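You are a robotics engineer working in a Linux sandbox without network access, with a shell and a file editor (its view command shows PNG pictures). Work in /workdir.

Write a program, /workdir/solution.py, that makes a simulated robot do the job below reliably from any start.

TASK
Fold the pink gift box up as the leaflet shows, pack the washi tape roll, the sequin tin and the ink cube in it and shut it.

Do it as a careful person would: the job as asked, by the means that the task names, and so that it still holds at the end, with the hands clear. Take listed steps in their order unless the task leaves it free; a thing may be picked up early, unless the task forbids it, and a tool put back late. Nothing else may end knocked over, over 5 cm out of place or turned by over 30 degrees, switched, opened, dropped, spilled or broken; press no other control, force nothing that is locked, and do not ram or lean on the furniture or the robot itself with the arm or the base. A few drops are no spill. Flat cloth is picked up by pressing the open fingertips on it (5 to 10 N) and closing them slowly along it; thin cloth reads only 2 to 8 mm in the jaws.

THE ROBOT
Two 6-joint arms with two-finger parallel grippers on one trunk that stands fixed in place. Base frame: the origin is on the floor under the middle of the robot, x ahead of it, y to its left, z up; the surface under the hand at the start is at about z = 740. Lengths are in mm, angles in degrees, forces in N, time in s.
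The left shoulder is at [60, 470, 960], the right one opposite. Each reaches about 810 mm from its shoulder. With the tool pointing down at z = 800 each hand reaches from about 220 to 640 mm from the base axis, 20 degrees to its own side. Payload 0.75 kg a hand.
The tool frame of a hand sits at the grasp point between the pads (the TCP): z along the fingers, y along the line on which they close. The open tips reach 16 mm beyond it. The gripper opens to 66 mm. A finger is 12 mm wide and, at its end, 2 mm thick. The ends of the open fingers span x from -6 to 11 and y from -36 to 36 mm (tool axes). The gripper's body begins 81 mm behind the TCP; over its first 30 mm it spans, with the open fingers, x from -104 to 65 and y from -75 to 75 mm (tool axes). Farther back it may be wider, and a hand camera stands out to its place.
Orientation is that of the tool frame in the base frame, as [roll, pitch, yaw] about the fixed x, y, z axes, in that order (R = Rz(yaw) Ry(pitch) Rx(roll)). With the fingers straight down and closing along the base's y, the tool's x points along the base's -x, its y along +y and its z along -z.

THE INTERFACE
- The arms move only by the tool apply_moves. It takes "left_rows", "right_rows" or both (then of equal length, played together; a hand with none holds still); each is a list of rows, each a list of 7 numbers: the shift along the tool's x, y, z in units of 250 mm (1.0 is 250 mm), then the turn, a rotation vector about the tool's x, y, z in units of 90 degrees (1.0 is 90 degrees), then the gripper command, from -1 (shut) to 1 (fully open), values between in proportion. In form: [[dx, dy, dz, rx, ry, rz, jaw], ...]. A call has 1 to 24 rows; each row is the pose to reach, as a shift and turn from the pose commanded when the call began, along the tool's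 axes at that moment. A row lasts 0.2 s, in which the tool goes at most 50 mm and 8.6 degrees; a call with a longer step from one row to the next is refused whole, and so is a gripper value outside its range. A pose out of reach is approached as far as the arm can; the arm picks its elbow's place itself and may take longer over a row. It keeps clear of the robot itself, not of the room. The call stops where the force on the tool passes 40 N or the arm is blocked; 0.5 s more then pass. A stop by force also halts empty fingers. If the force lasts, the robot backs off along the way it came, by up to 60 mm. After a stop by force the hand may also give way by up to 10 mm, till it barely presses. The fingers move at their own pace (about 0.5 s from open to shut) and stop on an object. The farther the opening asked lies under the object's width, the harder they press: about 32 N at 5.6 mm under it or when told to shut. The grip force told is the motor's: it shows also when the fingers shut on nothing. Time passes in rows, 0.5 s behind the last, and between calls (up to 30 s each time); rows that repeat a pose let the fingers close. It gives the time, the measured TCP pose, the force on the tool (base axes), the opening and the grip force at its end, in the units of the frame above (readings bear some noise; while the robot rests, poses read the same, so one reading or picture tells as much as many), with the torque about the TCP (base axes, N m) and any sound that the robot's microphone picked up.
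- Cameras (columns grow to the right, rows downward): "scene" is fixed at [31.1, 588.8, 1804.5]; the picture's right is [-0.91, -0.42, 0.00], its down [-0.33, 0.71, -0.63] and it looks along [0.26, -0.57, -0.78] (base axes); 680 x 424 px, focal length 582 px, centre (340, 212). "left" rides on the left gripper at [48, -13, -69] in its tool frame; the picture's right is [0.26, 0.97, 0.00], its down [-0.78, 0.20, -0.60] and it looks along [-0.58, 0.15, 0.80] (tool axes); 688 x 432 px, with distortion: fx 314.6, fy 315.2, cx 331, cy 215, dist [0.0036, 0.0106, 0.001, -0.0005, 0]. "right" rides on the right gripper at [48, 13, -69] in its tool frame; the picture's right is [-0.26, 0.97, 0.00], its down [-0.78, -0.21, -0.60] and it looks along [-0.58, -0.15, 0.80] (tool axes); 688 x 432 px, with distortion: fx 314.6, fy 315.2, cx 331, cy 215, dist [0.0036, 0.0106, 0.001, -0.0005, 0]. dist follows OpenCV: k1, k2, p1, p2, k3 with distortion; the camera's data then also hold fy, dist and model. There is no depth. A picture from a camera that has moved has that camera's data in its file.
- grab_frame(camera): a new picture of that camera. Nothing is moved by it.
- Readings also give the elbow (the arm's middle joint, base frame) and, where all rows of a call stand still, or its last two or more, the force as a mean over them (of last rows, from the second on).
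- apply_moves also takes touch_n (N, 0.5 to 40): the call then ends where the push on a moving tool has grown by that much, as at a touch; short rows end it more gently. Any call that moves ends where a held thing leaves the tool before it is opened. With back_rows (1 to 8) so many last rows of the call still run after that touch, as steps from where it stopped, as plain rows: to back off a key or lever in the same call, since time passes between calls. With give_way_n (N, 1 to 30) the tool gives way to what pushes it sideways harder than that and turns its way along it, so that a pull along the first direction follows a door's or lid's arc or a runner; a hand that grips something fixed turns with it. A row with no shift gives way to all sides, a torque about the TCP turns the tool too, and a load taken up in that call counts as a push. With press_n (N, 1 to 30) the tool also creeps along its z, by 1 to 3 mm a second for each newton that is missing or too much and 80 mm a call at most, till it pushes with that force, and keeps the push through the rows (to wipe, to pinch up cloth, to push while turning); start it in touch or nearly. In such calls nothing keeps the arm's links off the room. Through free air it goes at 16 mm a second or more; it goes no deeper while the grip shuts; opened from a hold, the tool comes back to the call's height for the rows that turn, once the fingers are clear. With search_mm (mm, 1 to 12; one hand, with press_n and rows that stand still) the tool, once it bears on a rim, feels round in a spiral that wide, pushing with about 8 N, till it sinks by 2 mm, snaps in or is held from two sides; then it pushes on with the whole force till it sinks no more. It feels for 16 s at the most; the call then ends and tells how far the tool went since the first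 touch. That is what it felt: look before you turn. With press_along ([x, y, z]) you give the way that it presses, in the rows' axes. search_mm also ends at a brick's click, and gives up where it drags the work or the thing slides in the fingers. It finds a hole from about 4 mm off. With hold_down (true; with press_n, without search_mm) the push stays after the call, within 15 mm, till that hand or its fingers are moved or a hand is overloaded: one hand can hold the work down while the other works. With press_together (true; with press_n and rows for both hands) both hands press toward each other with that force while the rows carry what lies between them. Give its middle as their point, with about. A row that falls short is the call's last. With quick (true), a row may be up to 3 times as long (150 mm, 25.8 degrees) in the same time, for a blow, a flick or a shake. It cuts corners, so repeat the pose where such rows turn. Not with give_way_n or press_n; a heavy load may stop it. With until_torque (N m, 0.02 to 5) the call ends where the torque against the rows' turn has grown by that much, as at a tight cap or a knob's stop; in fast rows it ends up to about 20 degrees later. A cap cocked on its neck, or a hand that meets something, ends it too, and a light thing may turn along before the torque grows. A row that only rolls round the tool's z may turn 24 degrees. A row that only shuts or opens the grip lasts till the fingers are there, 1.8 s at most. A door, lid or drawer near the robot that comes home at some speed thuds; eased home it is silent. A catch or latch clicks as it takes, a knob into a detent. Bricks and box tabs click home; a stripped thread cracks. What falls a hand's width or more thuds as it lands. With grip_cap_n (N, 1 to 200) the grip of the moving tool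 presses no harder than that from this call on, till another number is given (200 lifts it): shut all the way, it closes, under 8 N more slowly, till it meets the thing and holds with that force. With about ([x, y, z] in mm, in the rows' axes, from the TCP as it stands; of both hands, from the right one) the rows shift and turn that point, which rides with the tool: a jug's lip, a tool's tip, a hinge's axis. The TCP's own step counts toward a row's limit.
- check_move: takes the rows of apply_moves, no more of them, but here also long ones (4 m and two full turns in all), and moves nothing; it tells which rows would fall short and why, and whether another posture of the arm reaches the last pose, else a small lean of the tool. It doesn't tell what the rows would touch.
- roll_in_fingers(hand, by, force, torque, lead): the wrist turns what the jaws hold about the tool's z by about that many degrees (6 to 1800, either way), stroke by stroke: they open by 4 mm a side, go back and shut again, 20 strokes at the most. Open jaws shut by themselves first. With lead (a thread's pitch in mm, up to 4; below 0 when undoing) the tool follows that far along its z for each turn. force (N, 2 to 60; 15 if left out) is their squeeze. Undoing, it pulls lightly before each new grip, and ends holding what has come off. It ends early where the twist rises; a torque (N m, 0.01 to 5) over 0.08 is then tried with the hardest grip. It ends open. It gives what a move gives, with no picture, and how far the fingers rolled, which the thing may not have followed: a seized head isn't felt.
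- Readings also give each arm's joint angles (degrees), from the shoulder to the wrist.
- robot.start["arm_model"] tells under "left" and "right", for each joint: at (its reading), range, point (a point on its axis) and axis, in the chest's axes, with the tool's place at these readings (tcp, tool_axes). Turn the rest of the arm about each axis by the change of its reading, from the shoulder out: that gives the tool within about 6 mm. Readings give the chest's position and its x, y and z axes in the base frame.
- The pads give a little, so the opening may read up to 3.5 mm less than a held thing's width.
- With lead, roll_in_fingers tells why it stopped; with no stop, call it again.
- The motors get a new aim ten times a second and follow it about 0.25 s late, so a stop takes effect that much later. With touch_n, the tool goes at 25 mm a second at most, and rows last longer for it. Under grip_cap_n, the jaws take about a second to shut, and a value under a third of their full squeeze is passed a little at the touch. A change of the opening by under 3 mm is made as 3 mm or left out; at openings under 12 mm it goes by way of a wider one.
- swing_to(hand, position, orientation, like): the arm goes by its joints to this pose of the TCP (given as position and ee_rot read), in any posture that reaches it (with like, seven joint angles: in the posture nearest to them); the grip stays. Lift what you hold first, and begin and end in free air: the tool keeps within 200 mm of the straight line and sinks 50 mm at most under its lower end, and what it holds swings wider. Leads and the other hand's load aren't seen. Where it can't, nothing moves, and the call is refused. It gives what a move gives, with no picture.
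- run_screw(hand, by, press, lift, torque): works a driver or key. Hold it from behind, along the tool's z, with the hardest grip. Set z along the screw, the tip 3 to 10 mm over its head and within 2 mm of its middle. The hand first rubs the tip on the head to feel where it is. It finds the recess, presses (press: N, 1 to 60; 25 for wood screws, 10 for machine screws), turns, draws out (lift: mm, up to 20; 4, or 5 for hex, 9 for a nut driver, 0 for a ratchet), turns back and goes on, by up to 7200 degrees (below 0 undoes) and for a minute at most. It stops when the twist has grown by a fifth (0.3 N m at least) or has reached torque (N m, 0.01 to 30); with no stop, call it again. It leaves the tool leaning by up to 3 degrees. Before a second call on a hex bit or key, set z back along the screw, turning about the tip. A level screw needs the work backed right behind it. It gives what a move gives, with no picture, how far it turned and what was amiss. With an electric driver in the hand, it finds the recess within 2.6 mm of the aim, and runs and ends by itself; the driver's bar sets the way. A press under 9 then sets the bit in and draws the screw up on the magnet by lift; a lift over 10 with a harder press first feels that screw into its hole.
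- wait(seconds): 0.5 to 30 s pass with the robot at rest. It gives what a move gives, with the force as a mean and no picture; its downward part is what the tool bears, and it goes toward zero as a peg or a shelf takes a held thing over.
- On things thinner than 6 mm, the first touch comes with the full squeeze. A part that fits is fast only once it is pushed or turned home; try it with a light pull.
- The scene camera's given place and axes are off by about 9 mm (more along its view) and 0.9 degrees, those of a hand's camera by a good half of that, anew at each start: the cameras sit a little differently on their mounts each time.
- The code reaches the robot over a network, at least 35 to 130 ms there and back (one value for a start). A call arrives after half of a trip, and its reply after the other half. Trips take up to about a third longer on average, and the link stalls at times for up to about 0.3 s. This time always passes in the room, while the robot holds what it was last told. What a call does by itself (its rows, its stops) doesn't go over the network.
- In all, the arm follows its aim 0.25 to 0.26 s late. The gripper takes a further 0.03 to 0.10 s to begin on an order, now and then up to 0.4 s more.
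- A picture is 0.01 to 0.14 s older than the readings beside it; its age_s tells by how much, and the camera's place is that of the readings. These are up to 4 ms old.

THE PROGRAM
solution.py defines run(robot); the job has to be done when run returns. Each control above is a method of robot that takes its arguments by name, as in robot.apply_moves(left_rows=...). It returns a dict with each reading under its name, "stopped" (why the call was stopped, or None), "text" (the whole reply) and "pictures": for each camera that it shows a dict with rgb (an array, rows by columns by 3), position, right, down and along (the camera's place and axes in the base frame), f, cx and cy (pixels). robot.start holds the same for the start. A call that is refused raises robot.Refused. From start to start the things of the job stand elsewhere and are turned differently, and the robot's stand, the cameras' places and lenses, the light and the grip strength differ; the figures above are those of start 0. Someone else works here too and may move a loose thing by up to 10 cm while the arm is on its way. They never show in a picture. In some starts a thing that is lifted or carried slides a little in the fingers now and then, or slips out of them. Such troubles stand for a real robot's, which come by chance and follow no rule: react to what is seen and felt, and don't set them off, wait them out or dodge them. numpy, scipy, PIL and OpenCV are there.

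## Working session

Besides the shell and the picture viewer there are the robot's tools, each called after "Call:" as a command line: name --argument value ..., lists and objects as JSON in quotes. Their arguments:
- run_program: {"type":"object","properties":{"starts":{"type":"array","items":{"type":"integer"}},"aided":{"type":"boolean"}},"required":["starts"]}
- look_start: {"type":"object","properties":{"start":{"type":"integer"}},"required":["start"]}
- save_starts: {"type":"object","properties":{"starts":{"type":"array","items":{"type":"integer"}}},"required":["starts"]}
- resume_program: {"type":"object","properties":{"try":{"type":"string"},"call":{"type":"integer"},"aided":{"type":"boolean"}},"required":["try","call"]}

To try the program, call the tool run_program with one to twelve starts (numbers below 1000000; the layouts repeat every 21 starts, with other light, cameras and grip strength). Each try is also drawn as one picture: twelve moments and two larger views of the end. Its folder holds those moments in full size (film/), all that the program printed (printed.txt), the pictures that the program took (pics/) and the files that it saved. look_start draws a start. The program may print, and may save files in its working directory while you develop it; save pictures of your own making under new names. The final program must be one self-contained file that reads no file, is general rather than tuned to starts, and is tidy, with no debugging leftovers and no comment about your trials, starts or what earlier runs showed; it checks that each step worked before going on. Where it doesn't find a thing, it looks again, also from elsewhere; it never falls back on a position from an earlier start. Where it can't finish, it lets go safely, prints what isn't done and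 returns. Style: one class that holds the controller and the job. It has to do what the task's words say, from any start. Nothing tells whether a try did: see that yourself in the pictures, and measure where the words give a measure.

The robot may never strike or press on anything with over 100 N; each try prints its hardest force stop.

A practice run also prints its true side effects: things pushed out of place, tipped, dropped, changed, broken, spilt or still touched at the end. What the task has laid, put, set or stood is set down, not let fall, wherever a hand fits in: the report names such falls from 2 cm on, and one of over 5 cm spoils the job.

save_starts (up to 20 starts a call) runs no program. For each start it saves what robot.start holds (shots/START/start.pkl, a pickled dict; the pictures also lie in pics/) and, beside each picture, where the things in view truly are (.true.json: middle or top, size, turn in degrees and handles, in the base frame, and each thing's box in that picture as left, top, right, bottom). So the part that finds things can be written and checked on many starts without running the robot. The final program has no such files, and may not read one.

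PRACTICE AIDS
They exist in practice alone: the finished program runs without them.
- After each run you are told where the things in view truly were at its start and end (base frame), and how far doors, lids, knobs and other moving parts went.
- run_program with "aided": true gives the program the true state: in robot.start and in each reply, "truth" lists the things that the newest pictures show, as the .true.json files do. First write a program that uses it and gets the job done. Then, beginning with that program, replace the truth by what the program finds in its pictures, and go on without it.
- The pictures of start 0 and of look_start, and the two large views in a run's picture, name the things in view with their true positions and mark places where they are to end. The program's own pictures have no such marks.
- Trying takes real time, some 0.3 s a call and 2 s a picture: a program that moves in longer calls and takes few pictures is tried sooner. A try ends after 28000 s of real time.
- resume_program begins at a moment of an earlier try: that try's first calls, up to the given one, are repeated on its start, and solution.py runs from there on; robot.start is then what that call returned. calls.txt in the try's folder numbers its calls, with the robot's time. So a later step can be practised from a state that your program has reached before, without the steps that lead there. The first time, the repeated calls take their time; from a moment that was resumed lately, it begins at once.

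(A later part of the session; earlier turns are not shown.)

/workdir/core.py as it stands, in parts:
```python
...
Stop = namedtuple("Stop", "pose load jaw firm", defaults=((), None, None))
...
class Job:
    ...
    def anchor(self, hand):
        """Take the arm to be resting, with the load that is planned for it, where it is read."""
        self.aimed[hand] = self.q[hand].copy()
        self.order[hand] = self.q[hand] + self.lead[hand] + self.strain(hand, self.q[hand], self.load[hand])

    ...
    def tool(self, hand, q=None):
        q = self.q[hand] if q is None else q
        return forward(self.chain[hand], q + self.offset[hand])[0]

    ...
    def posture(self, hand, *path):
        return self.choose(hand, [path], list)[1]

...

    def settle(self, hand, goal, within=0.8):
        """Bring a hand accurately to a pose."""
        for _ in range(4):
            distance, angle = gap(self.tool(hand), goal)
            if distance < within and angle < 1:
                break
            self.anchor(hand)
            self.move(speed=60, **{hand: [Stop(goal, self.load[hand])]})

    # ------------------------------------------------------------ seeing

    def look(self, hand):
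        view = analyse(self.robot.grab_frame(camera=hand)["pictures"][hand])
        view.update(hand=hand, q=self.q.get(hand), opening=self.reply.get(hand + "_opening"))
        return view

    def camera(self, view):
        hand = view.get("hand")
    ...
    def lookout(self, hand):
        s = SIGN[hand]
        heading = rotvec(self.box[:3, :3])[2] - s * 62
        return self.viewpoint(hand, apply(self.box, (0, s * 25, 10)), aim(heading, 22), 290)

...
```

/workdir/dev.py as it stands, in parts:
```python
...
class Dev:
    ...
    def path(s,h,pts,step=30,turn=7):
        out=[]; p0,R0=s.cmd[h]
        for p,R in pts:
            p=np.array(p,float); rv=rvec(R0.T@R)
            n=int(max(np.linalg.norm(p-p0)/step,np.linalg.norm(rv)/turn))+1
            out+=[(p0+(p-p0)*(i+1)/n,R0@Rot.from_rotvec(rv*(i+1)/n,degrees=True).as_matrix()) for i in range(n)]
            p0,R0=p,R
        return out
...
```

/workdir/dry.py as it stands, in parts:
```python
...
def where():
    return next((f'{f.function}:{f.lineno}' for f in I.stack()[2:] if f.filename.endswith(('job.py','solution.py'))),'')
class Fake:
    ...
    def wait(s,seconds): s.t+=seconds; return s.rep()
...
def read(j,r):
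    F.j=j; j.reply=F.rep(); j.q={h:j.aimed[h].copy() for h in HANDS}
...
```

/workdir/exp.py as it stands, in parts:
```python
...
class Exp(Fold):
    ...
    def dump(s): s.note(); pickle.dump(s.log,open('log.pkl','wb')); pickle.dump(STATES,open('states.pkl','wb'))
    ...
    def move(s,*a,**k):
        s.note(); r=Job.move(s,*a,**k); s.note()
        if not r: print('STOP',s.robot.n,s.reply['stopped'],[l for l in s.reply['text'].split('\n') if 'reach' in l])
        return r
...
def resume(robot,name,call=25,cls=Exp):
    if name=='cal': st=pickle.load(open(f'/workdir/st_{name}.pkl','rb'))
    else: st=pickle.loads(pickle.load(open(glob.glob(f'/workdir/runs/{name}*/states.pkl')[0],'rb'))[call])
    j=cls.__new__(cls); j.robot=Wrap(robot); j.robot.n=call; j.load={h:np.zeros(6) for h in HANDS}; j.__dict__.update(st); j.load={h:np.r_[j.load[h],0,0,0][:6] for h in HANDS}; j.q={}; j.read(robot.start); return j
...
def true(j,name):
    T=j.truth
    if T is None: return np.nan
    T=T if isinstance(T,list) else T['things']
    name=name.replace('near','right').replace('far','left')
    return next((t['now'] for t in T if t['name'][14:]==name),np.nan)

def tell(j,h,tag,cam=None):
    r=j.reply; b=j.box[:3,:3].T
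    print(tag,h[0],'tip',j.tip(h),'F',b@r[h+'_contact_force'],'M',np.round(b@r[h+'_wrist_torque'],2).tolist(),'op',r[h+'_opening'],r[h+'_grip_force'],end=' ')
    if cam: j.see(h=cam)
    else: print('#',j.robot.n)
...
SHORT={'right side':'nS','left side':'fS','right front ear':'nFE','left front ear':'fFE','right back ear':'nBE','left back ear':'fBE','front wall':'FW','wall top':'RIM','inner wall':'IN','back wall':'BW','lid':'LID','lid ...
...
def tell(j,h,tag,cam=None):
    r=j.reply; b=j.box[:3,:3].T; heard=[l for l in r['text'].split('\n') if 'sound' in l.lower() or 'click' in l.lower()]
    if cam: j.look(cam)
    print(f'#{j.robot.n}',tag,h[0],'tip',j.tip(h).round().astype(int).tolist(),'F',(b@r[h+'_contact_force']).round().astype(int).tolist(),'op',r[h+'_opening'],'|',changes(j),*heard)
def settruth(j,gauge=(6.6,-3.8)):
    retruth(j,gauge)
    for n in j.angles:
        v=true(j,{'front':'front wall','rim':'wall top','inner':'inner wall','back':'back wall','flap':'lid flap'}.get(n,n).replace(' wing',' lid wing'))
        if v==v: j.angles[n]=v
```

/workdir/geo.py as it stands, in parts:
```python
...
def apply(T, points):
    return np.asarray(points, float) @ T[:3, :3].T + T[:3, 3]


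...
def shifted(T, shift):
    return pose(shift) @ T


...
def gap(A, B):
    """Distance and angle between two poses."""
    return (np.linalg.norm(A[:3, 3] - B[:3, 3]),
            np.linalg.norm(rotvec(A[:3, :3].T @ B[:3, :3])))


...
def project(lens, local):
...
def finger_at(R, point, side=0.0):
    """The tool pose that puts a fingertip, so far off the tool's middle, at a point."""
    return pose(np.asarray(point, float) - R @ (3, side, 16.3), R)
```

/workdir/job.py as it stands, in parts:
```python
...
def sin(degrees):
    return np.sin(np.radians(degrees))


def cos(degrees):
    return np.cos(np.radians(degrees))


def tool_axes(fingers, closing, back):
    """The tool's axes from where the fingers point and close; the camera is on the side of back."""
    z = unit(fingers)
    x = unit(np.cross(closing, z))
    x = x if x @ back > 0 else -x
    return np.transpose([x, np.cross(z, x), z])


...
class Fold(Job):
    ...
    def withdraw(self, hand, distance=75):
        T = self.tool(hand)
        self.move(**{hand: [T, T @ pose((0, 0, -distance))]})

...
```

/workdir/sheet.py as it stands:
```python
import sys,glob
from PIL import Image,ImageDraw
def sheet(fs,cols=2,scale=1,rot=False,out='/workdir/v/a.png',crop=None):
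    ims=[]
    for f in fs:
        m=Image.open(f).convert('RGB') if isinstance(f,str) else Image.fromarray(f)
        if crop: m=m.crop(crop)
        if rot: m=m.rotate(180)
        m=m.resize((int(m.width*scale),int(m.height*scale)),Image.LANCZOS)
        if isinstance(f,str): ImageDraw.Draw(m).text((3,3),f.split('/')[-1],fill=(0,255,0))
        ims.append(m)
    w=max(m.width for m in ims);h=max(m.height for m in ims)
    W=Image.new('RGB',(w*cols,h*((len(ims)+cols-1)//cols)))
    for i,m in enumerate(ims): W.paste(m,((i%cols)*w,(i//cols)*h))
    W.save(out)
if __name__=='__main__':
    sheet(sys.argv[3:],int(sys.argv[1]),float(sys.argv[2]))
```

View /workdir/v/a.png

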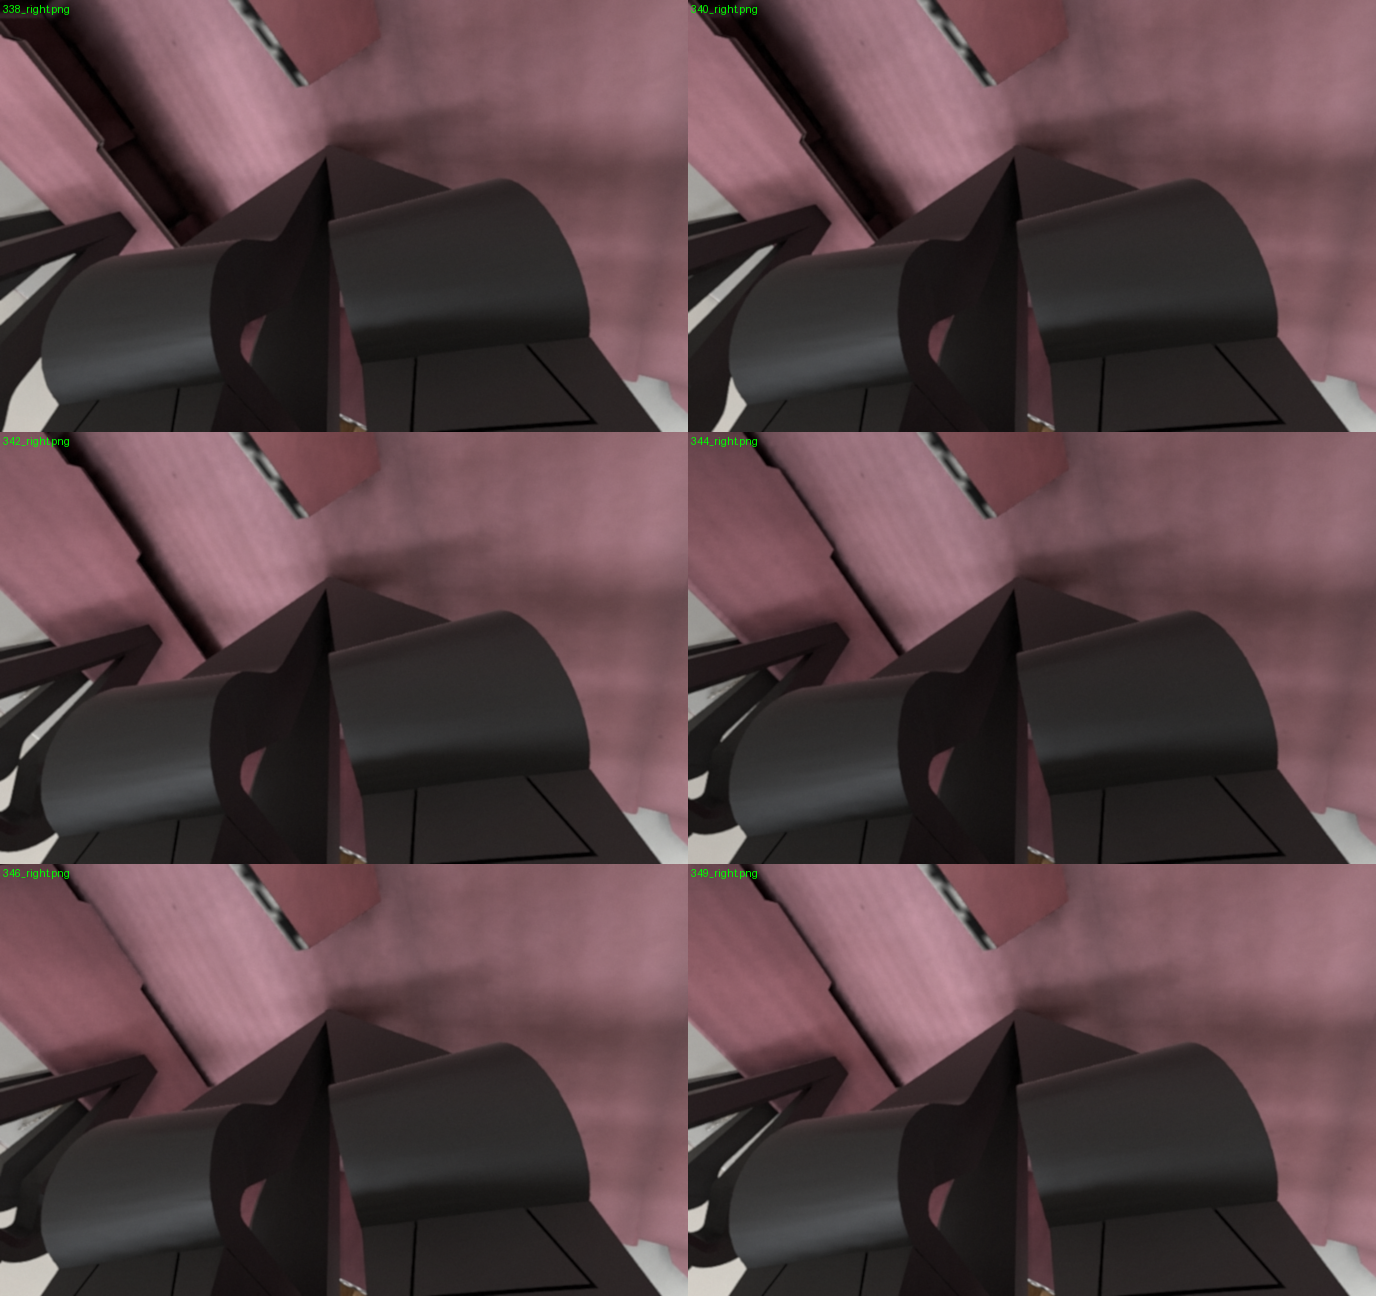

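```bash
cd /workdir && python - <<'E'
from PIL import Image
import numpy as np,sheet
fs=['336','338','340','342','344','346']
ims=[]
for f in fs:
    m=np.array(Image.open(f'runs/056_start3/pics/{f}_right.png').convert('RGB')).astype(float)[:270,:270]
    ims.append(np.uint8(255*(m/255)**0.5))
sheet.sheet(ims,3,1.7)
E
```

```text
(no output)
```

View /workdir/v/a.png

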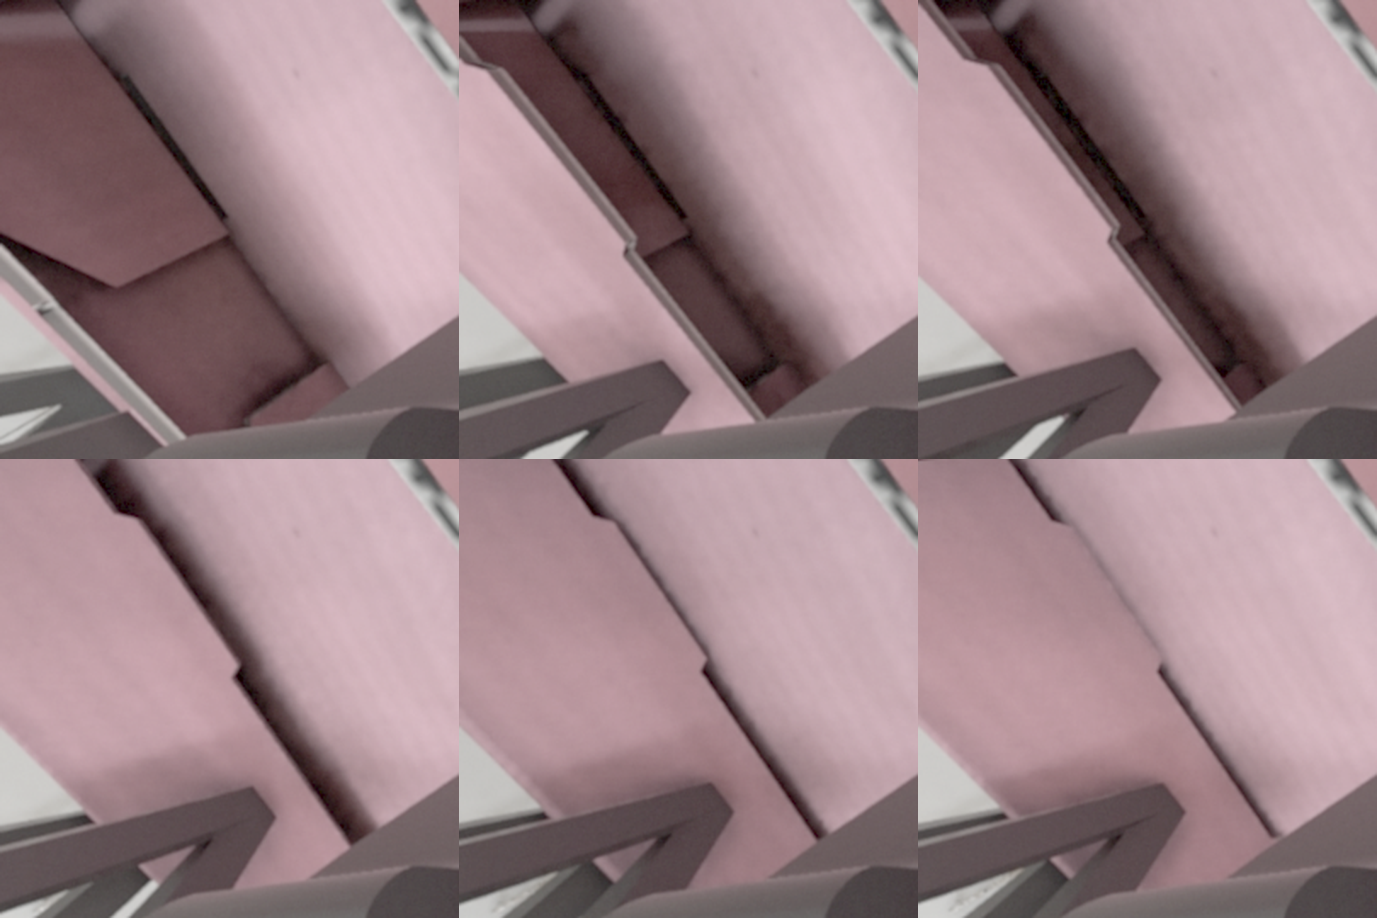

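```bash
cd /workdir && sed -i "s/'op',r\[h+'_opening'\],'|',changes(j),\*heard)/'op',r[h+'_opening'],round(r[h+'_grip_force']),'|',changes(j),*heard)/" exp.py && cat > solution.py <<'E'
import sys; sys.path.insert(0,'/workdir')
from exp import *
def run(robot):
    j=resume(robot,'056',291)
    try: go(j)
    finally: j.dump()
def go(j):
    fake=j.robot.start.get('fake')
    def peek(h):
        j.move(**{h:[Stop(j.posture(h,j.lookout(h)),jaw=66)]}); tell(j,h,'peek',h); settruth(j)
    h='left'; B=j.box[:3,:3]; j.moving=('front','rim','inner')
    def at(y,z,lean=0): return j.box@finger_at(tool_axes(-Z*cos(lean)-Y*sin(lean),Y*cos(lean)-Z*sin(lean),-X),(0,y,z))
    def do(tag,*p,**k):
        j.move(speed=50,**k,**{h:list(p)}); tell(j,h,tag,'right')
        return j.reply['left_opening']<11 and not fake
    do('open',Stop(at(57,20),jaw=38),Stop(at(57,7),jaw=38))
    j.settle(h,at(57,7)); tell(j,h,'low')
    ok=do('shut',Stop(at(60,7),jaw=26),Stop(at(66,7),jaw=0),rest=6)
    for lean in (8,-8,10,0):
        if not ok: ok=do(f'lean {lean}',at(66,7,lean),rest=3)
    print(j.reply['text'][-300:])
    j.read(j.robot.wait(seconds=3))
    do('open',Stop(at(62,8),jaw=40),at(62,80))
    j.withdraw('right'); peek('right')
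E
python dry.py
```

```text
dry ok 24
```

Call:
resume_program --try "056_start3" --call 291 --aided true

```text
start 3: the program ran to its end; ended at 572 s after 18 calls; force stops 0; side effects: none; picture: runs/057_start3/film.png
truly, at the start (base frame, mm): pink gift box middle [416.0, 35.0, 741.0], turned 179.0 degrees; washi tape roll middle [380.0, -333.0, 750.0], turned -89.0 degrees; pink gift box inside top [416.0, 33.0, 743.0], turned 179.0 degrees; sequin tin middle [453.0, -317.0, 750.0], turned -84.0 degrees; ink cube middle [537.0, -336.0, 750.0], turned -82.0 degrees; pink gift box right side middle [312.0, 37.0, 741.0], turned to 0.0 degrees (shut 90.0, open 0.0); price board middle [409.0, -487.0, 777.0], turned -90.0 degrees; ball nut middle [329.0, -455.0, 752.0], turned -90.0 degrees; pink gift box right front ear middle [314.0, 134.0, 741.0], turned to -0.0 degrees (shut 90.0, open 0.0); pink gift box lid flap middle [411.0, -233.0, 741.0], turned to 0.0 degrees (shut 90.0, open 0.0); pink gift box front wall middle [418.0, 129.0, 741.0], turned to -0.0 degrees (shut 90.0, open 0.0); pink gift box right back ear middle [310.0, -57.0, 741.0], turned to 0.0 degrees (shut 90.0, open 0.0); header sign middle [489.0, -487.0, 779.0], turned -90.0 degrees; pink gift box wall top middle [419.0, 155.0, 741.0], turned to -0.0 degrees (shut 90.0, open 0.0); pink gift box back wall middle [414.0, -59.0, 741.0], turned to -0.0 degrees (shut 90.0, open 0.0); stand post middle [574.0, -452.0, 835.0], turned -90.0 degrees
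truly, at the end (base frame, mm): pink gift box middle [427.0, 26.0, 741.0], turned 178.0 degrees; washi tape roll middle [380.0, -333.0, 750.0], turned -89.0 degrees; pink gift box inside top [427.0, 24.0, 743.0], turned 178.0 degrees; sequin tin middle [453.0, -317.0, 750.0], turned -84.0 degrees; ink cube middle [537.0, -336.0, 750.0], turned -82.0 degrees; pink gift box inner wall middle [430.0, 101.0, 786.0], turned to 68.6 degrees (shut 90.0, open 0.0); pink gift box wall top middle [431.0, 124.0, 780.0], turned to 52.8 degrees (shut 90.0, open 0.0); pink gift box front wall middle [431.0, 111.0, 759.0], turned to 52.0 degrees (shut 90.0, open 0.0); pink gift box left front ear middle [483.0, 92.0, 764.0], turned to 88.6 degrees (shut 90.0, open 0.0); pink gift box right front ear middle [378.0, 96.0, 763.0], turned to 89.5 degrees (shut 90.0, open 0.0); pink gift box left side middle [509.0, 22.0, 764.0], turned to 90.3 degrees (shut 90.0, open 0.0); pink gift box right side middle [347.0, 29.0, 764.0], turned to 91.7 degrees (shut 90.0, open 0.0); pink gift box right back ear middle [369.0, -38.0, 763.0], turned to 94.4 degrees (shut 90.0, open 0.0); pink gift box left back ear middle [481.0, -43.0, 764.0], turned to 93.0 degrees (shut 90.0, open 0.0); pink gift box right lid wing middle [326.0, -156.0, 742.0], turned to 0.4 degrees (shut 90.0, open 0.0); pink gift box back wall middle [423.0, -69.0, 742.0], turned to 0.0 degrees (shut 90.0, open 0.0)
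truly, parts that move: pink gift box right side turns from 90 (shut) to 0 (open) degrees: 0 at the start, 0 to 92 on the way, 91.7 at the end; pink gift box right front ear turns from 90 (shut) to 0 (open) degrees: -0 at the start, -0 to 95.5 on the way, 89.5 at the end; pink gift box lid flap turns from 90 (shut) to 0 (open) degrees: 0 at the start, 0 to 0 on the way, 0 at the end; pink gift box front wall turns from 90 (shut) to 0 (open) degrees: -0 at the start, -0 to 90.5 on the way, 52 at the end; pink gift box right back ear turns from 90 (shut) to 0 (open) degrees: 0 at the start, 0 to 94.5 on the way, 94.4 at the end; pink gift box wall top turns from 90 (shut) to 0 (open) degrees: -0 at the start, -0 to 97.5 on the way, 52.8 at the end; pink gift box back wall turns from 90 (shut) to 0 (open) degrees: -0 at the start, -0 to 9.4 on the way, 0 at the end; pink gift box left back ear turns from 90 (shut) to 0 (open) degrees: 93 at the start, 93 to 93 on the way, 93 at the end
#293 open l tip [-5, 60, 3] F [-5, 4, 4] op 38.1 1 | IN=49 FW=88 RIM=96 nFE=90 nBE=94 fFE=90 fBE=93 nS=92 fS=90 box(423, 26, 0, 0)
#297 low l tip [-2, 56, 3] F [3, -10, -14] op 38.6 2 | IN=45 RIM=92
#299 shut l tip [-4, 61, 3] F [11, -18, -9] op 27.4 20 | IN=100 FW=86 RIM=50 box(422, 27, 1, 0)
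#301 lean 8 l tip [-6, 64, 1] F [14, -24, -18] op 21.3 20 | FW=89 IN=122 RIM=38 box(420, 29, 1, 0)
#303 lean -8 l tip [7, 69, 25] F [-13, 9, -7] op 9.0 20 | FW=90 IN=119 RIM=60 BW=9 box(429, 27, -2, 9)
g: 0.0
right_grip_force: 15.5
right_joint angles: [44.3, 46.8, 0.0, 81.9, 37.2, 31.8, -155.1]
right_elbow: [246.0, -289.1, 1122.0]
left joints allow a turn about the tool's z of: [220.0, -120.0]
chest position: [-0.1, 0.1, 960.0]
chest axes: [[1.0, 0.0, 0.0003], [0.0, 1.0, 0.0], [-0.0003, 0.0, 1.0]]
#306 open l tip [17, 74, 87] F [-1, 0, -5] op 40.3 0 | BW=0 IN=69 RIM=53 FW=52 box(427, 26, -2, 0)
#309 peek r tip [-73, -127, 160] F [5, 6, -1] op 65.8 0 |
```

```bash
cd /workdir && ls runs | tr '\n' ' '; grep -h -o "op [0-9.]* [0-9.]* " runs/*/printed.txt | awk '{print $3}' | sort -n | tail -5; grep -l "grip_force" runs/*/printed.txt; ls runs/057_start3; python sheet.py 2 1 $(ls runs/057_start3/pics/*right.png | head -4)
```

```text
002_start1 003_start1 004_start1 005_start0 005_start3 005_start5 006_start3 007_start3 008_start3 009_start3 010_start3 011_start3 012_start3 013_start3 014_start3 015_start3 016_start3 017_start3 018_start3 019_start3 020_start3 021_start3 022_start3 023_start3 024_start3 025_start3 026_start3 027_start3 028_start3 029_start3 030_start3 031_start3 032_start3 033_start3 034_start3 035_start3 036_start3 037_start3 038_start3 039_start3 040_start3 041_start3 042_start3 043_start3 044_start3 045_start3 046_start3 047_start3 048_start3 049_start3 050_start3 051_start3 052_start3 053_start3 054_start3 055_start3 056_start3 057_start3 20.1
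20.2
20.3
20.4
20.4
runs/002_start1/printed.txt
runs/003_start1/printed.txt
runs/057_start3/printed.txt
calls.txt
film
film.png
log.pkl
pics
printed.txt
solution.py
states.pkl
```

View /workdir/v/a.png

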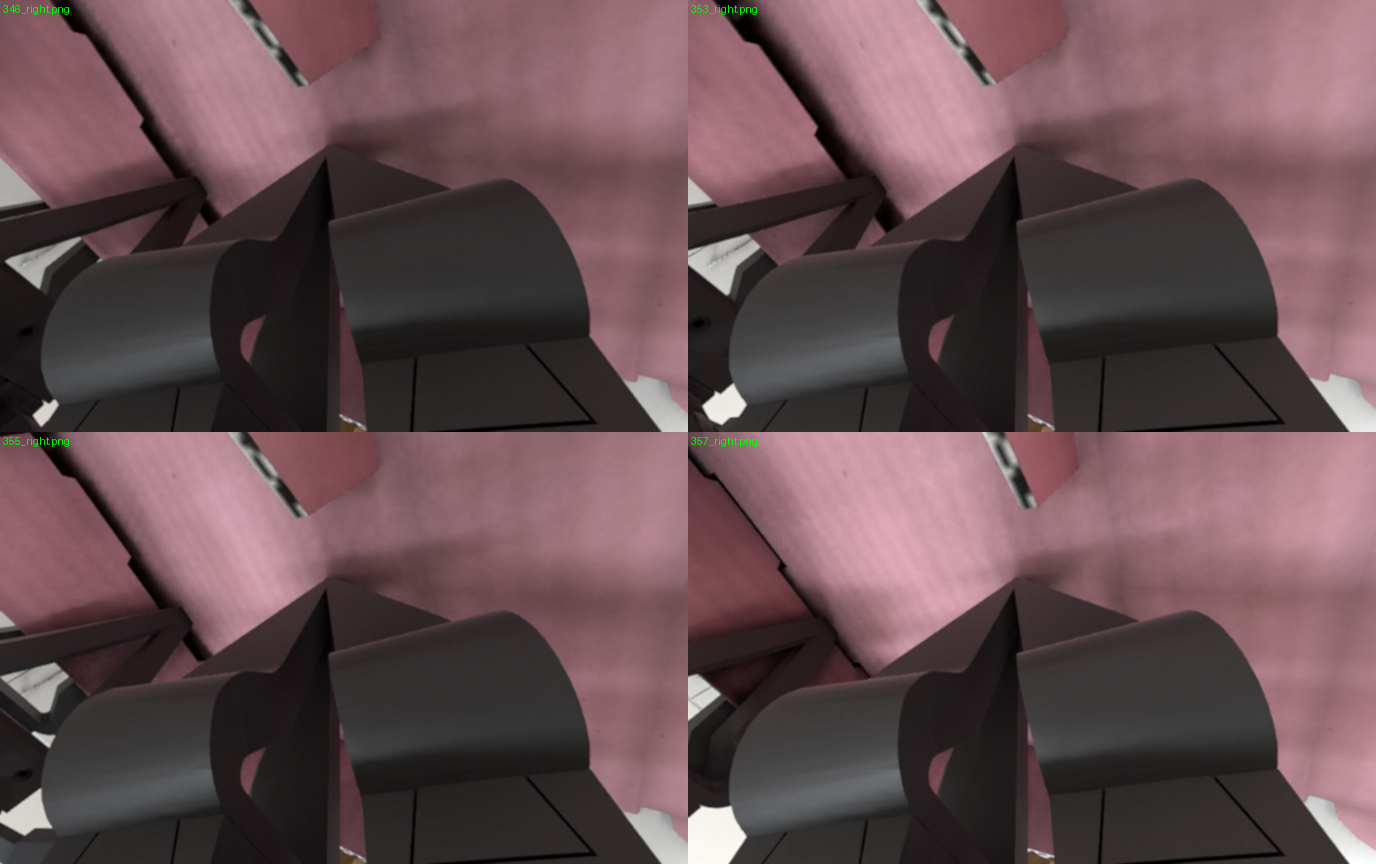

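```bash
cd /workdir && python - <<'E'
s=open('core.py').read()
old=s[s.index("    def settle("):s.index("    # ------------------------------------------------------------ seeing")]
new='''    def settle(self, hand, goal, within=0.8):
        """Bring a hand accurately to a pose, aiming beyond it where the joints stick."""
        beyond, last = np.zeros(3), None
        for _ in range(5):
            distance, angle = gap(self.tool(hand), goal)
            if distance < within and angle < 1:
                break
            error = (goal - self.tool(hand))[:3, 3]
            if last is not None:
                stuck = (error * last > 0) & (np.abs(error) > 0.6 * np.abs(last))
                beyond = np.where(stuck, np.clip(beyond + error, -5, 5), 0)
            last = error
            self.anchor(hand)
            self.move(speed=60, **{hand: [Stop(shifted(goal, beyond), self.load[hand])]})

'''
s=s.replace(old,new)
open('core.py','w').write(s)
E
cat > solution.py <<'E'
import sys; sys.path.insert(0,'/workdir')
from exp import *
def run(robot):
    j=resume(robot,'056',291)
    try: go(j)
    finally: j.dump()
def go(j):
    fake=j.robot.start.get('fake')
    def peek(h):
        j.move(**{h:[Stop(j.posture(h,j.lookout(h)),jaw=66)]}); tell(j,h,'peek',h); settruth(j)
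    h='left'; B=j.box[:3,:3]; j.moving=('front','rim','inner')
    print(j.q['left'])
    def at(y,z,lean=0): return j.box@finger_at(tool_axes(-Z*cos(lean)-Y*sin(lean),Y*cos(lean)-Z*sin(lean),-X),(0,y,z))
    def do(tag,*p,**k):
        j.move(speed=50,**k,**{h:list(p)}); tell(j,h,tag,'right')
        return j.reply['left_opening']<11 and not fake
    j.load[h]=np.zeros(6); j.anchor(h)
    do('open',Stop(at(60,20),jaw=31),Stop(at(60,14),jaw=31))
    j.settle(h,at(60,12),1.5); tell(j,h,'low')
    ok=do('shut',Stop(at(62,12),jaw=26),Stop(at(66,12),jaw=0),rest=6)
    pin=j.tool('right')
    for f in (6,12,18):
        if not ok: ok=do(f'push {f}',Stop(at(67,12),B@(0,f,0)),rest=3,right=[Stop(pin,B@(0,-f*.7,-22))])
    for lean in (-5,5,0):
        if not ok: ok=do(f'lean {lean}',Stop(at(67,12,lean),B@(0,10,0)),rest=3)
    j.read(j.robot.wait(seconds=3))
    do('relax',at(68,12),right=[Stop(pin,B@(0,0,-20))])
    do('open',Stop(at(66,12),jaw=24),at(66,80))
    j.withdraw('right'); peek('right')
E
python dry.py
```

```text
dry ok 28
```

Call:
resume_program --try "056_start3" --call 291 --aided true

```text
start 3: the program ran to its end; ended at 568 s after 15 calls; force stops 0; side effects: none; picture: runs/058_start3/film.png
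truly, at the start (base frame, mm): pink gift box middle [416.0, 35.0, 741.0], turned 179.0 degrees; washi tape roll middle [380.0, -333.0, 750.0], turned -89.0 degrees; pink gift box inside top [416.0, 33.0, 743.0], turned 179.0 degrees; sequin tin middle [453.0, -317.0, 750.0], turned -84.0 degrees; ink cube middle [537.0, -336.0, 750.0], turned -82.0 degrees; pink gift box right side middle [312.0, 37.0, 741.0], turned to 0.0 degrees (shut 90.0, open 0.0); price board middle [409.0, -487.0, 777.0], turned -90.0 degrees; ball nut middle [329.0, -455.0, 752.0], turned -90.0 degrees; pink gift box right front ear middle [314.0, 134.0, 741.0], turned to -0.0 degrees (shut 90.0, open 0.0); pink gift box lid flap middle [411.0, -233.0, 741.0], turned to 0.0 degrees (shut 90.0, open 0.0); pink gift box front wall middle [418.0, 129.0, 741.0], turned to -0.0 degrees (shut 90.0, open 0.0); pink gift box right back ear middle [310.0, -57.0, 741.0], turned to 0.0 degrees (shut 90.0, open 0.0); header sign middle [489.0, -487.0, 779.0], turned -90.0 degrees; pink gift box wall top middle [419.0, 155.0, 741.0], turned to -0.0 degrees (shut 90.0, open 0.0); pink gift box back wall middle [414.0, -59.0, 741.0], turned to -0.0 degrees (shut 90.0, open 0.0); stand post middle [574.0, -452.0, 835.0], turned -90.0 degrees
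truly, at the end (base frame, mm): pink gift box middle [421.0, 25.0, 742.0], turned -180.0 degrees; washi tape roll middle [380.0, -333.0, 750.0], turned -89.0 degrees; pink gift box inside top [421.0, 23.0, 743.0], turned -180.0 degrees; sequin tin middle [453.0, -317.0, 750.0], turned -84.0 degrees; ink cube middle [537.0, -336.0, 750.0], turned -82.0 degrees; pink gift box inner wall middle [421.0, 101.0, 788.0], turned to 63.9 degrees (shut 90.0, open 0.0); pink gift box wall top middle [421.0, 123.0, 780.0], turned to 53.0 degrees (shut 90.0, open 0.0); pink gift box front wall middle [421.0, 111.0, 759.0], turned to 51.9 degrees (shut 90.0, open 0.0); pink gift box left front ear middle [474.0, 94.0, 764.0], turned to 89.1 degrees (shut 90.0, open 0.0); pink gift box right front ear middle [368.0, 93.0, 763.0], turned to 89.6 degrees (shut 90.0, open 0.0); pink gift box left side middle [503.0, 26.0, 764.0], turned to 90.4 degrees (shut 90.0, open 0.0); pink gift box right side middle [340.0, 24.0, 764.0], turned to 91.6 degrees (shut 90.0, open 0.0); pink gift box left back ear middle [478.0, -41.0, 764.0], turned to 93.0 degrees (shut 90.0, open 0.0); pink gift box right back ear middle [366.0, -42.0, 763.0], turned to 94.4 degrees (shut 90.0, open 0.0); pink gift box right lid wing middle [329.0, -162.0, 742.0], turned to 0.4 degrees (shut 90.0, open 0.0); pink gift box back wall middle [422.0, -69.0, 742.0], turned to 0.0 degrees (shut 90.0, open 0.0)
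truly, parts that move: pink gift box right side turns from 90 (shut) to 0 (open) degrees: 0 at the start, 0 to 91.7 on the way, 91.6 at the end; pink gift box right front ear turns from 90 (shut) to 0 (open) degrees: -0 at the start, -0 to 89.6 on the way, 89.6 at the end; pink gift box lid flap turns from 90 (shut) to 0 (open) degrees: 0 at the start, 0 to 0 on the way, 0 at the end; pink gift box front wall turns from 90 (shut) to 0 (open) degrees: -0 at the start, -0 to 90 on the way, 51.9 at the end; pink gift box right back ear turns from 90 (shut) to 0 (open) degrees: 0 at the start, 0 to 94.4 on the way, 94.4 at the end; pink gift box wall top turns from 90 (shut) to 0 (open) degrees: -0 at the start, -0 to 97.5 on the way, 53 at the end; pink gift box back wall turns from 90 (shut) to 0 (open) degrees: -0 at the start, -0 to 0.2 on the way, 0 at the end; pink gift box inner wall turns from 90 (shut) to 0 (open) degrees: 56.4 at the start, 51.4 to 110.3 on the way, 63.9 at the end
[46.  49.4 67.1 -0.9 66.2 45.4]
#293 open l tip [-2, 60, 13] F [0, -1, 5] op 31.1 1 | IN=51 FW=88 RIM=97 nBE=94 fBE=93 nS=92 fS=90 box(423, 26, 0, 0)
#294 low l tip [-1, 60, 12] F [-7, 5, 4] op 31.1 0 | IN=53
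#296 shut l tip [-1, 64, 12] F [5, -7, 0] op 18.2 20 | IN=83 RIM=82 fFE=90
#298 push 6 l tip [-1, 69, 13] F [8, -17, -1] op 8.4 20 | IN=110 FW=90 RIM=70 nFE=90
#301 relax l tip [-2, 69, 13] F [4, -8, 0] op 8.4 20 |  box(422, 26, 0, 0)
#303 open l tip [4, 71, 75] F [1, 0, -4] op 24.1 0 | IN=108
#306 peek r tip [-74, -128, 159] F [4, 6, -1] op 65.5 0 | IN=64 RIM=53 FW=52 box(421, 25, 0, 0)
```

```bash
cd /workdir && python - <<'E'
import pickle,numpy as np,sheet,glob
from PIL import Image
from exp import SHORT
L=pickle.load(open('runs/058_start3/log.pkl','rb'))
for e in L:
    T=e['truth']; T=T if isinstance(T,list) else T['things']
    print({SHORT.get(t['name'][14:],t['name']):t['now'] for t in T if 'now' in t})
fs=sorted(glob.glob('runs/058_start3/pics/*right.png'))
print(fs)
ims=[np.uint8(255*(np.array(Image.open(f).convert('RGB')).astype(float)[:300,:300]/255)**0.5) for f in fs[2:6]]
sheet.sheet(ims,4,1.2)
E
tail -9 runs/058_start3/calls.txt
```

```text
{'IN': 51.4, 'FW': 88.3, 'RIM': 97.2, 'BW': 0.2, 'nBE': 94.4, 'fBE': 93.0, 'nS': 91.7, 'fS': 90.4, 'LID': -0.1, 'nW': 0.4, 'fW': 0.2}
{'IN': 82.8, 'FW': 88.5, 'RIM': 82.5, 'BW': 0.2, 'fFE': 89.5, 'nBE': 94.4, 'fBE': 93.0, 'nS': 91.6, 'fS': 90.4, 'LID': -0.1, 'nW': 0.4}
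{'IN': 110.3, 'FW': 90.0, 'RIM': 69.8, 'BW': 0.2, 'fFE': 89.6, 'nFE': 89.6, 'nBE': 94.4, 'fBE': 93.0, 'nS': 91.6, 'fS': 90.4, 'LID': -0.1}
{'IN': 110.3, 'FW': 90.0, 'RIM': 69.8, 'BW': 0.2, 'fFE': 89.6, 'nBE': 94.4, 'fBE': 93.0, 'nS': 91.6, 'fS': 90.4, 'LID': -0.1, 'nW': 0.4}
{'RIM': 69.6, 'BW': 0.2, 'nBE': 94.4, 'fBE': 93.0, 'IN': 108.5, 'FW': 89.8, 'fFE': 89.6, 'nS': 91.6, 'fS': 90.4, 'LID': -0.1, 'nW': 0.4}
{'IN': 63.9, 'RIM': 53.0, 'FW': 51.9, 'fFE': 89.1, 'nFE': 89.6, 'fS': 90.4, 'nS': 91.6, 'fBE': 93.0, 'nBE': 94.4, 'nW': 0.4, 'BW': 0.0}
['runs/058_start3/pics/347_right.png', 'runs/058_start3/pics/350_right.png', 'runs/058_start3/pics/352_right.png', 'runs/058_start3/pics/355_right.png', 'runs/058_start3/pics/357_right.png', 'runs/058_start3/pics/360_right.png']
298 552.6 s grab_frame
299 556.2 s wait
300 557.5 s apply_moves
301 557.6 s grab_frame
302 560.5 s apply_moves
303 560.5 s grab_frame
304 563.2 s apply_moves
305 567.9 s apply_moves
306 568.0 s grab_frame
```

View /workdir/v/a.png

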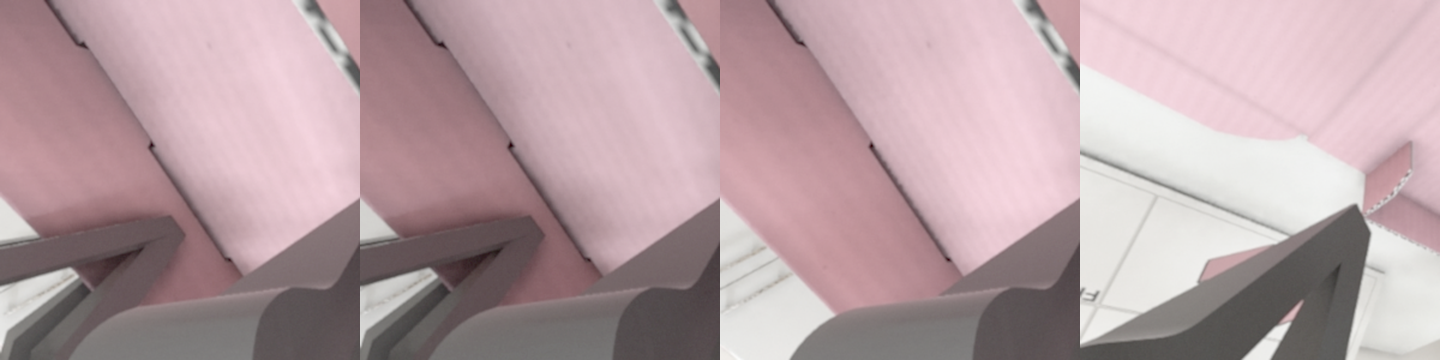

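```bash
cd /workdir && python - <<'E'
import pickle,numpy as np,sheet,glob
from exp import *
from PIL import Image,ImageDraw
best=[]
for f in sorted(glob.glob('runs/0[2-5]*/log.pkl')):
    for i,e in enumerate(pickle.load(open(f,'rb'))):
        if e['box'] is None or e['view'].get('hand') not in HANDS or abs(e['angles']['front'])>1 or abs(e['angles']['near front ear'])>1: continue
        cam=inv(e['box'])@e['cam']
        for sx in (-45,45):
            l=apply(inv(cam),(sx,64.5,3)); p=project(e['view'],l)
            if l[2]>25 and 60<p[0]<620 and 40<p[1]<230: best.append((np.linalg.norm(l),f,i,sx,cam[:3,3],p))
best.sort(key=lambda b:b[0])
ims=[];seen=set()
for d,f,i,sx,c,p in best:
    if f in seen: continue
    seen.add(f); e=pickle.load(open(f,'rb'))[i]; print(round(d),f,i,sx,c,p)
    x,y=p.astype(int); m=np.pad(e['view']['rgb'],((80,80),(80,80),(0,0)))[y:y+160,x:x+160]
    ims.append(m)
    if len(ims)==6: break
sheet.sheet(ims,3,2.8)
E
```

```text
70 runs/052_start3/log.pkl 20 45 [27.7 95.8 63.1] [144.8  88.3]
84 runs/053_start3/log.pkl 9 -45 [-26.6  86.   82.1] [209.1  60.9]
252 runs/025_start3/log.pkl 0 -45 [-119.3  182.2  212.6] [326.4  76.4]
252 runs/026_start3/log.pkl 0 -45 [-120.  182.  213.] [325.7  76.7]
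255 runs/037_start3/log.pkl 8 -45 [-120.   182.1  216.4] [327.8  66.6]
256 runs/051_start3/log.pkl 0 -45 [-120.9  182.6  216.5] [326.2  68.8]
```

View /workdir/v/a.png

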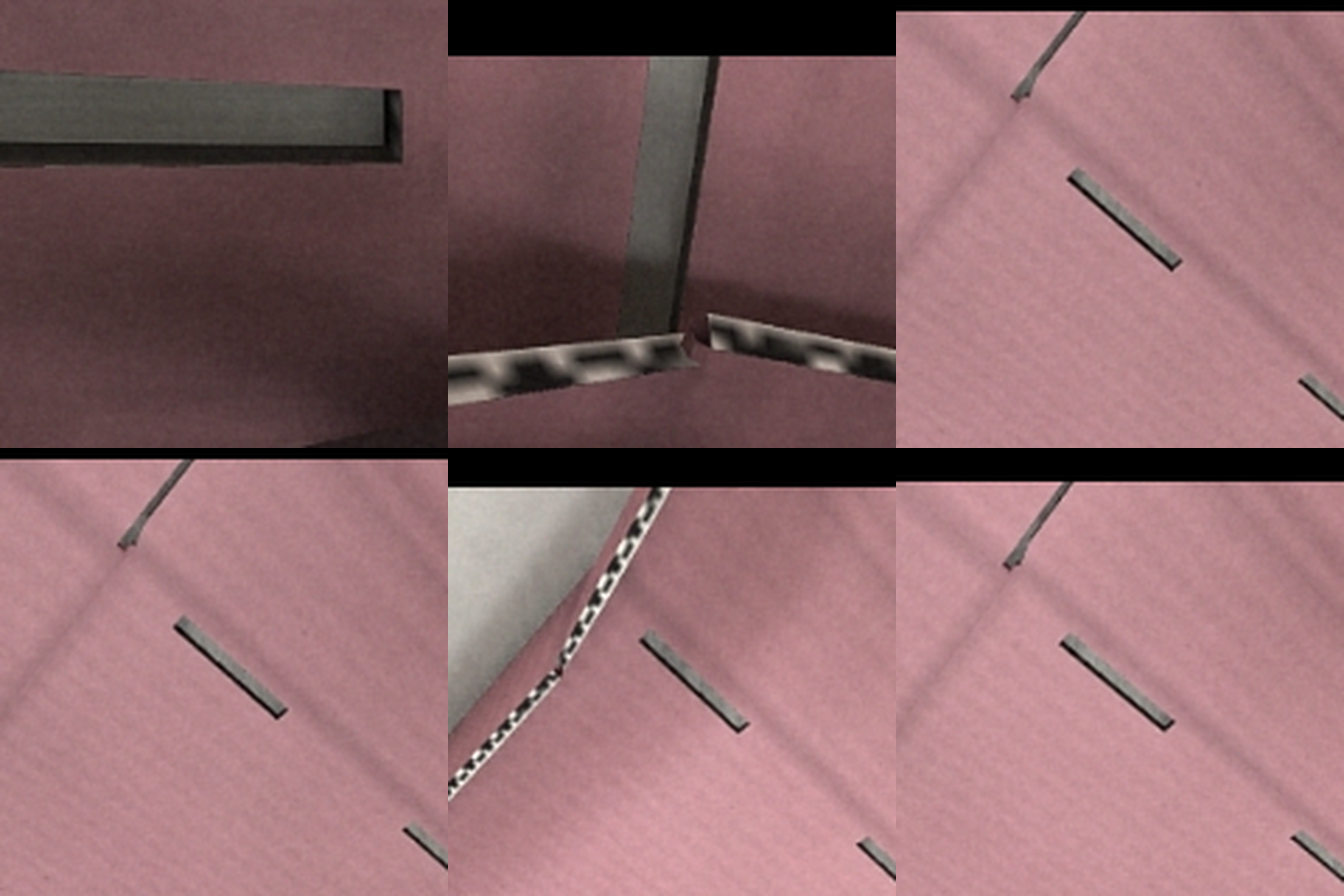

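```bash
cd /workdir
cat > solution.py <<'E'
import sys; sys.path.insert(0,'/workdir')
from exp import *
def run(robot):
    j=resume(robot,'058',297)
    try: go(j)
    finally: j.dump()
def go(j):
    fake=j.robot.start.get('fake')
    def peek(h):
        j.move(**{h:[Stop(j.posture(h,j.lookout(h)),jaw=66)]}); tell(j,h,'peek',h); settruth(j)
    h='left'; B=j.box[:3,:3]; j.moving=('front','rim','inner')
    def at(y,z,lean=0): return j.box@finger_at(tool_axes(-Z*cos(lean)-Y*sin(lean),Y*cos(lean)-Z*sin(lean),-X),(0,y,z))
    def do(tag,*p,**k):
        j.move(speed=50,**k,**{h:list(p)}); tell(j,h,tag,'right')
        return true(j,'wall top')>84
    pin=j.tool('right')
    ok=do('grip+down',Stop(at(68,12),B@(0,4,-22)),rest=5)
    if not ok: ok=do('cap 10',Stop(at(68,11),B@(0,4,-22)),rest=5,options=dict(grip_cap_n=10))
    if not ok: ok=do('cap 5',Stop(at(68,9),B@(0,8,-22)),rest=5,options=dict(grip_cap_n=5))
    do('relax',at(68,10),right=[Stop(pin,B@(0,0,-20))])
    do('open',Stop(at(66,12),jaw=24),at(66,60),options=dict(grip_cap_n=200))
    do('over',Stop(at(66,56),jaw=0))
    do('press',at(66,50),Stop(at(66,48),-20*Z),rest=4)
    do('up',at(66,50),at(66,80))
    j.withdraw('right'); peek('right')
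E
python dry.py
```

```text
dry ok 24
```

Call:
resume_program --try "058_start3" --call 297 --aided true

```text
start 3: the program ran to its end; ended at 579 s after 19 calls; force stops 0; side effects: none; picture: runs/059_start3/film.png
truly, at the start (base frame, mm): pink gift box middle [416.0, 35.0, 741.0], turned 179.0 degrees; washi tape roll middle [380.0, -333.0, 750.0], turned -89.0 degrees; pink gift box inside top [416.0, 33.0, 743.0], turned 179.0 degrees; sequin tin middle [453.0, -317.0, 750.0], turned -84.0 degrees; ink cube middle [537.0, -336.0, 750.0], turned -82.0 degrees; pink gift box right side middle [312.0, 37.0, 741.0], turned to 0.0 degrees (shut 90.0, open 0.0); price board middle [409.0, -487.0, 777.0], turned -90.0 degrees; ball nut middle [329.0, -455.0, 752.0], turned -90.0 degrees; pink gift box right front ear middle [314.0, 134.0, 741.0], turned to -0.0 degrees (shut 90.0, open 0.0); pink gift box lid flap middle [411.0, -233.0, 741.0], turned to 0.0 degrees (shut 90.0, open 0.0); pink gift box front wall middle [418.0, 129.0, 741.0], turned to -0.0 degrees (shut 90.0, open 0.0); pink gift box right back ear middle [310.0, -57.0, 741.0], turned to 0.0 degrees (shut 90.0, open 0.0); header sign middle [489.0, -487.0, 779.0], turned -90.0 degrees; pink gift box wall top middle [419.0, 155.0, 741.0], turned to -0.0 degrees (shut 90.0, open 0.0); pink gift box back wall middle [414.0, -59.0, 741.0], turned to -0.0 degrees (shut 90.0, open 0.0); stand post middle [574.0, -452.0, 835.0], turned -90.0 degrees
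truly, at the end (base frame, mm): pink gift box middle [420.0, 25.0, 742.0], turned -179.0 degrees; washi tape roll middle [380.0, -333.0, 750.0], turned -89.0 degrees; pink gift box inside top [420.0, 23.0, 743.0], turned -179.0 degrees; sequin tin middle [453.0, -317.0, 750.0], turned -84.0 degrees; ink cube middle [537.0, -336.0, 750.0], turned -82.0 degrees; pink gift box wall top middle [419.0, 93.0, 786.0], turned to 93.9 degrees (shut 90.0, open 0.0); pink gift box front wall middle [419.0, 97.0, 764.0], turned to 89.4 degrees (shut 90.0, open 0.0); pink gift box inner wall middle [419.0, 89.0, 764.0], turned to 85.1 degrees (shut 90.0, open 0.0); pink gift box left side middle [501.0, 26.0, 764.0], turned to 90.4 degrees (shut 90.0, open 0.0); pink gift box right side middle [339.0, 24.0, 764.0], turned to 91.6 degrees (shut 90.0, open 0.0); pink gift box left back ear middle [476.0, -42.0, 764.0], turned to 93.0 degrees (shut 90.0, open 0.0); pink gift box right back ear middle [365.0, -42.0, 763.0], turned to 94.4 degrees (shut 90.0, open 0.0); pink gift box right lid wing middle [328.0, -163.0, 742.0], turned to 0.4 degrees (shut 90.0, open 0.0); pink gift box back wall middle [421.0, -70.0, 742.0], turned to 0.0 degrees (shut 90.0, open 0.0); pink gift box lid middle [422.0, -159.0, 742.0], turned to -0.0 degrees (shut 90.0, open 0.0); pink gift box lid flap middle [423.0, -243.0, 742.0], turned to 0.3 degrees (shut 90.0, open 0.0)
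truly, parts that move: pink gift box right side turns from 90 (shut) to 0 (open) degrees: 0 at the start, 0 to 91.7 on the way, 91.6 at the end; pink gift box right front ear turns from 90 (shut) to 0 (open) degrees: -0 at the start, -0 to -0 on the way, -0 at the end; pink gift box lid flap turns from 90 (shut) to 0 (open) degrees: 0 at the start, 0 to 0.3 on the way, 0.3 at the end; pink gift box front wall turns from 90 (shut) to 0 (open) degrees: -0 at the start, -0 to 90.6 on the way, 89.4 at the end; pink gift box right back ear turns from 90 (shut) to 0 (open) degrees: 0 at the start, 0 to 94.4 on the way, 94.4 at the end; pink gift box wall top turns from 90 (shut) to 0 (open) degrees: -0 at the start, -0 to 97.5 on the way, 93.9 at the end; pink gift box back wall turns from 90 (shut) to 0 (open) degrees: -0 at the start, -0 to 0.2 on the way, 0 at the end; pink gift box inner wall turns from 90 (shut) to 0 (open) degrees: 56.4 at the start, 51.4 to 110.3 on the way, 85.1 at the end
#299 grip+down l tip [-1, 69, 13] F [7, -14, 15] op 8.4 20 | IN=108 FW=90 RIM=72 fFE=90 nBE=94 fBE=93 nS=92 fS=90 box(423, 26, 0, 0)
#301 cap 10 l tip [-5, 69, 3] F [4, -12, 16] op 9.0 9 | IN=97 RIM=83 box(422, 26, 0, 0) heard: click, click
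#303 cap 5 l tip [-5, 71, 3] F [4, -16, 23] op 13.7 7 | 
#305 relax l tip [-6, 70, 3] F [1, -5, -1] op 9.2 5 |  box(421, 27, 1, 0)
#307 open l tip [8, 71, 63] F [0, 0, -4] op 23.5 0 |  box(421, 26, 1, 0)
#309 over l tip [0, 65, 58] F [0, -1, 2] op 0.0 16 | 
#311 press l tip [-1, 66, 47] F [2, -1, 29] op 0.0 16 | RIM=94 IN=85
#313 up l tip [-1, 66, 79] F [2, -1, -2] op 0.0 16 | 
#316 peek r tip [-73, -127, 160] F [4, 4, -2] op 66.1 0 |  box(420, 25, 1, 0)
```

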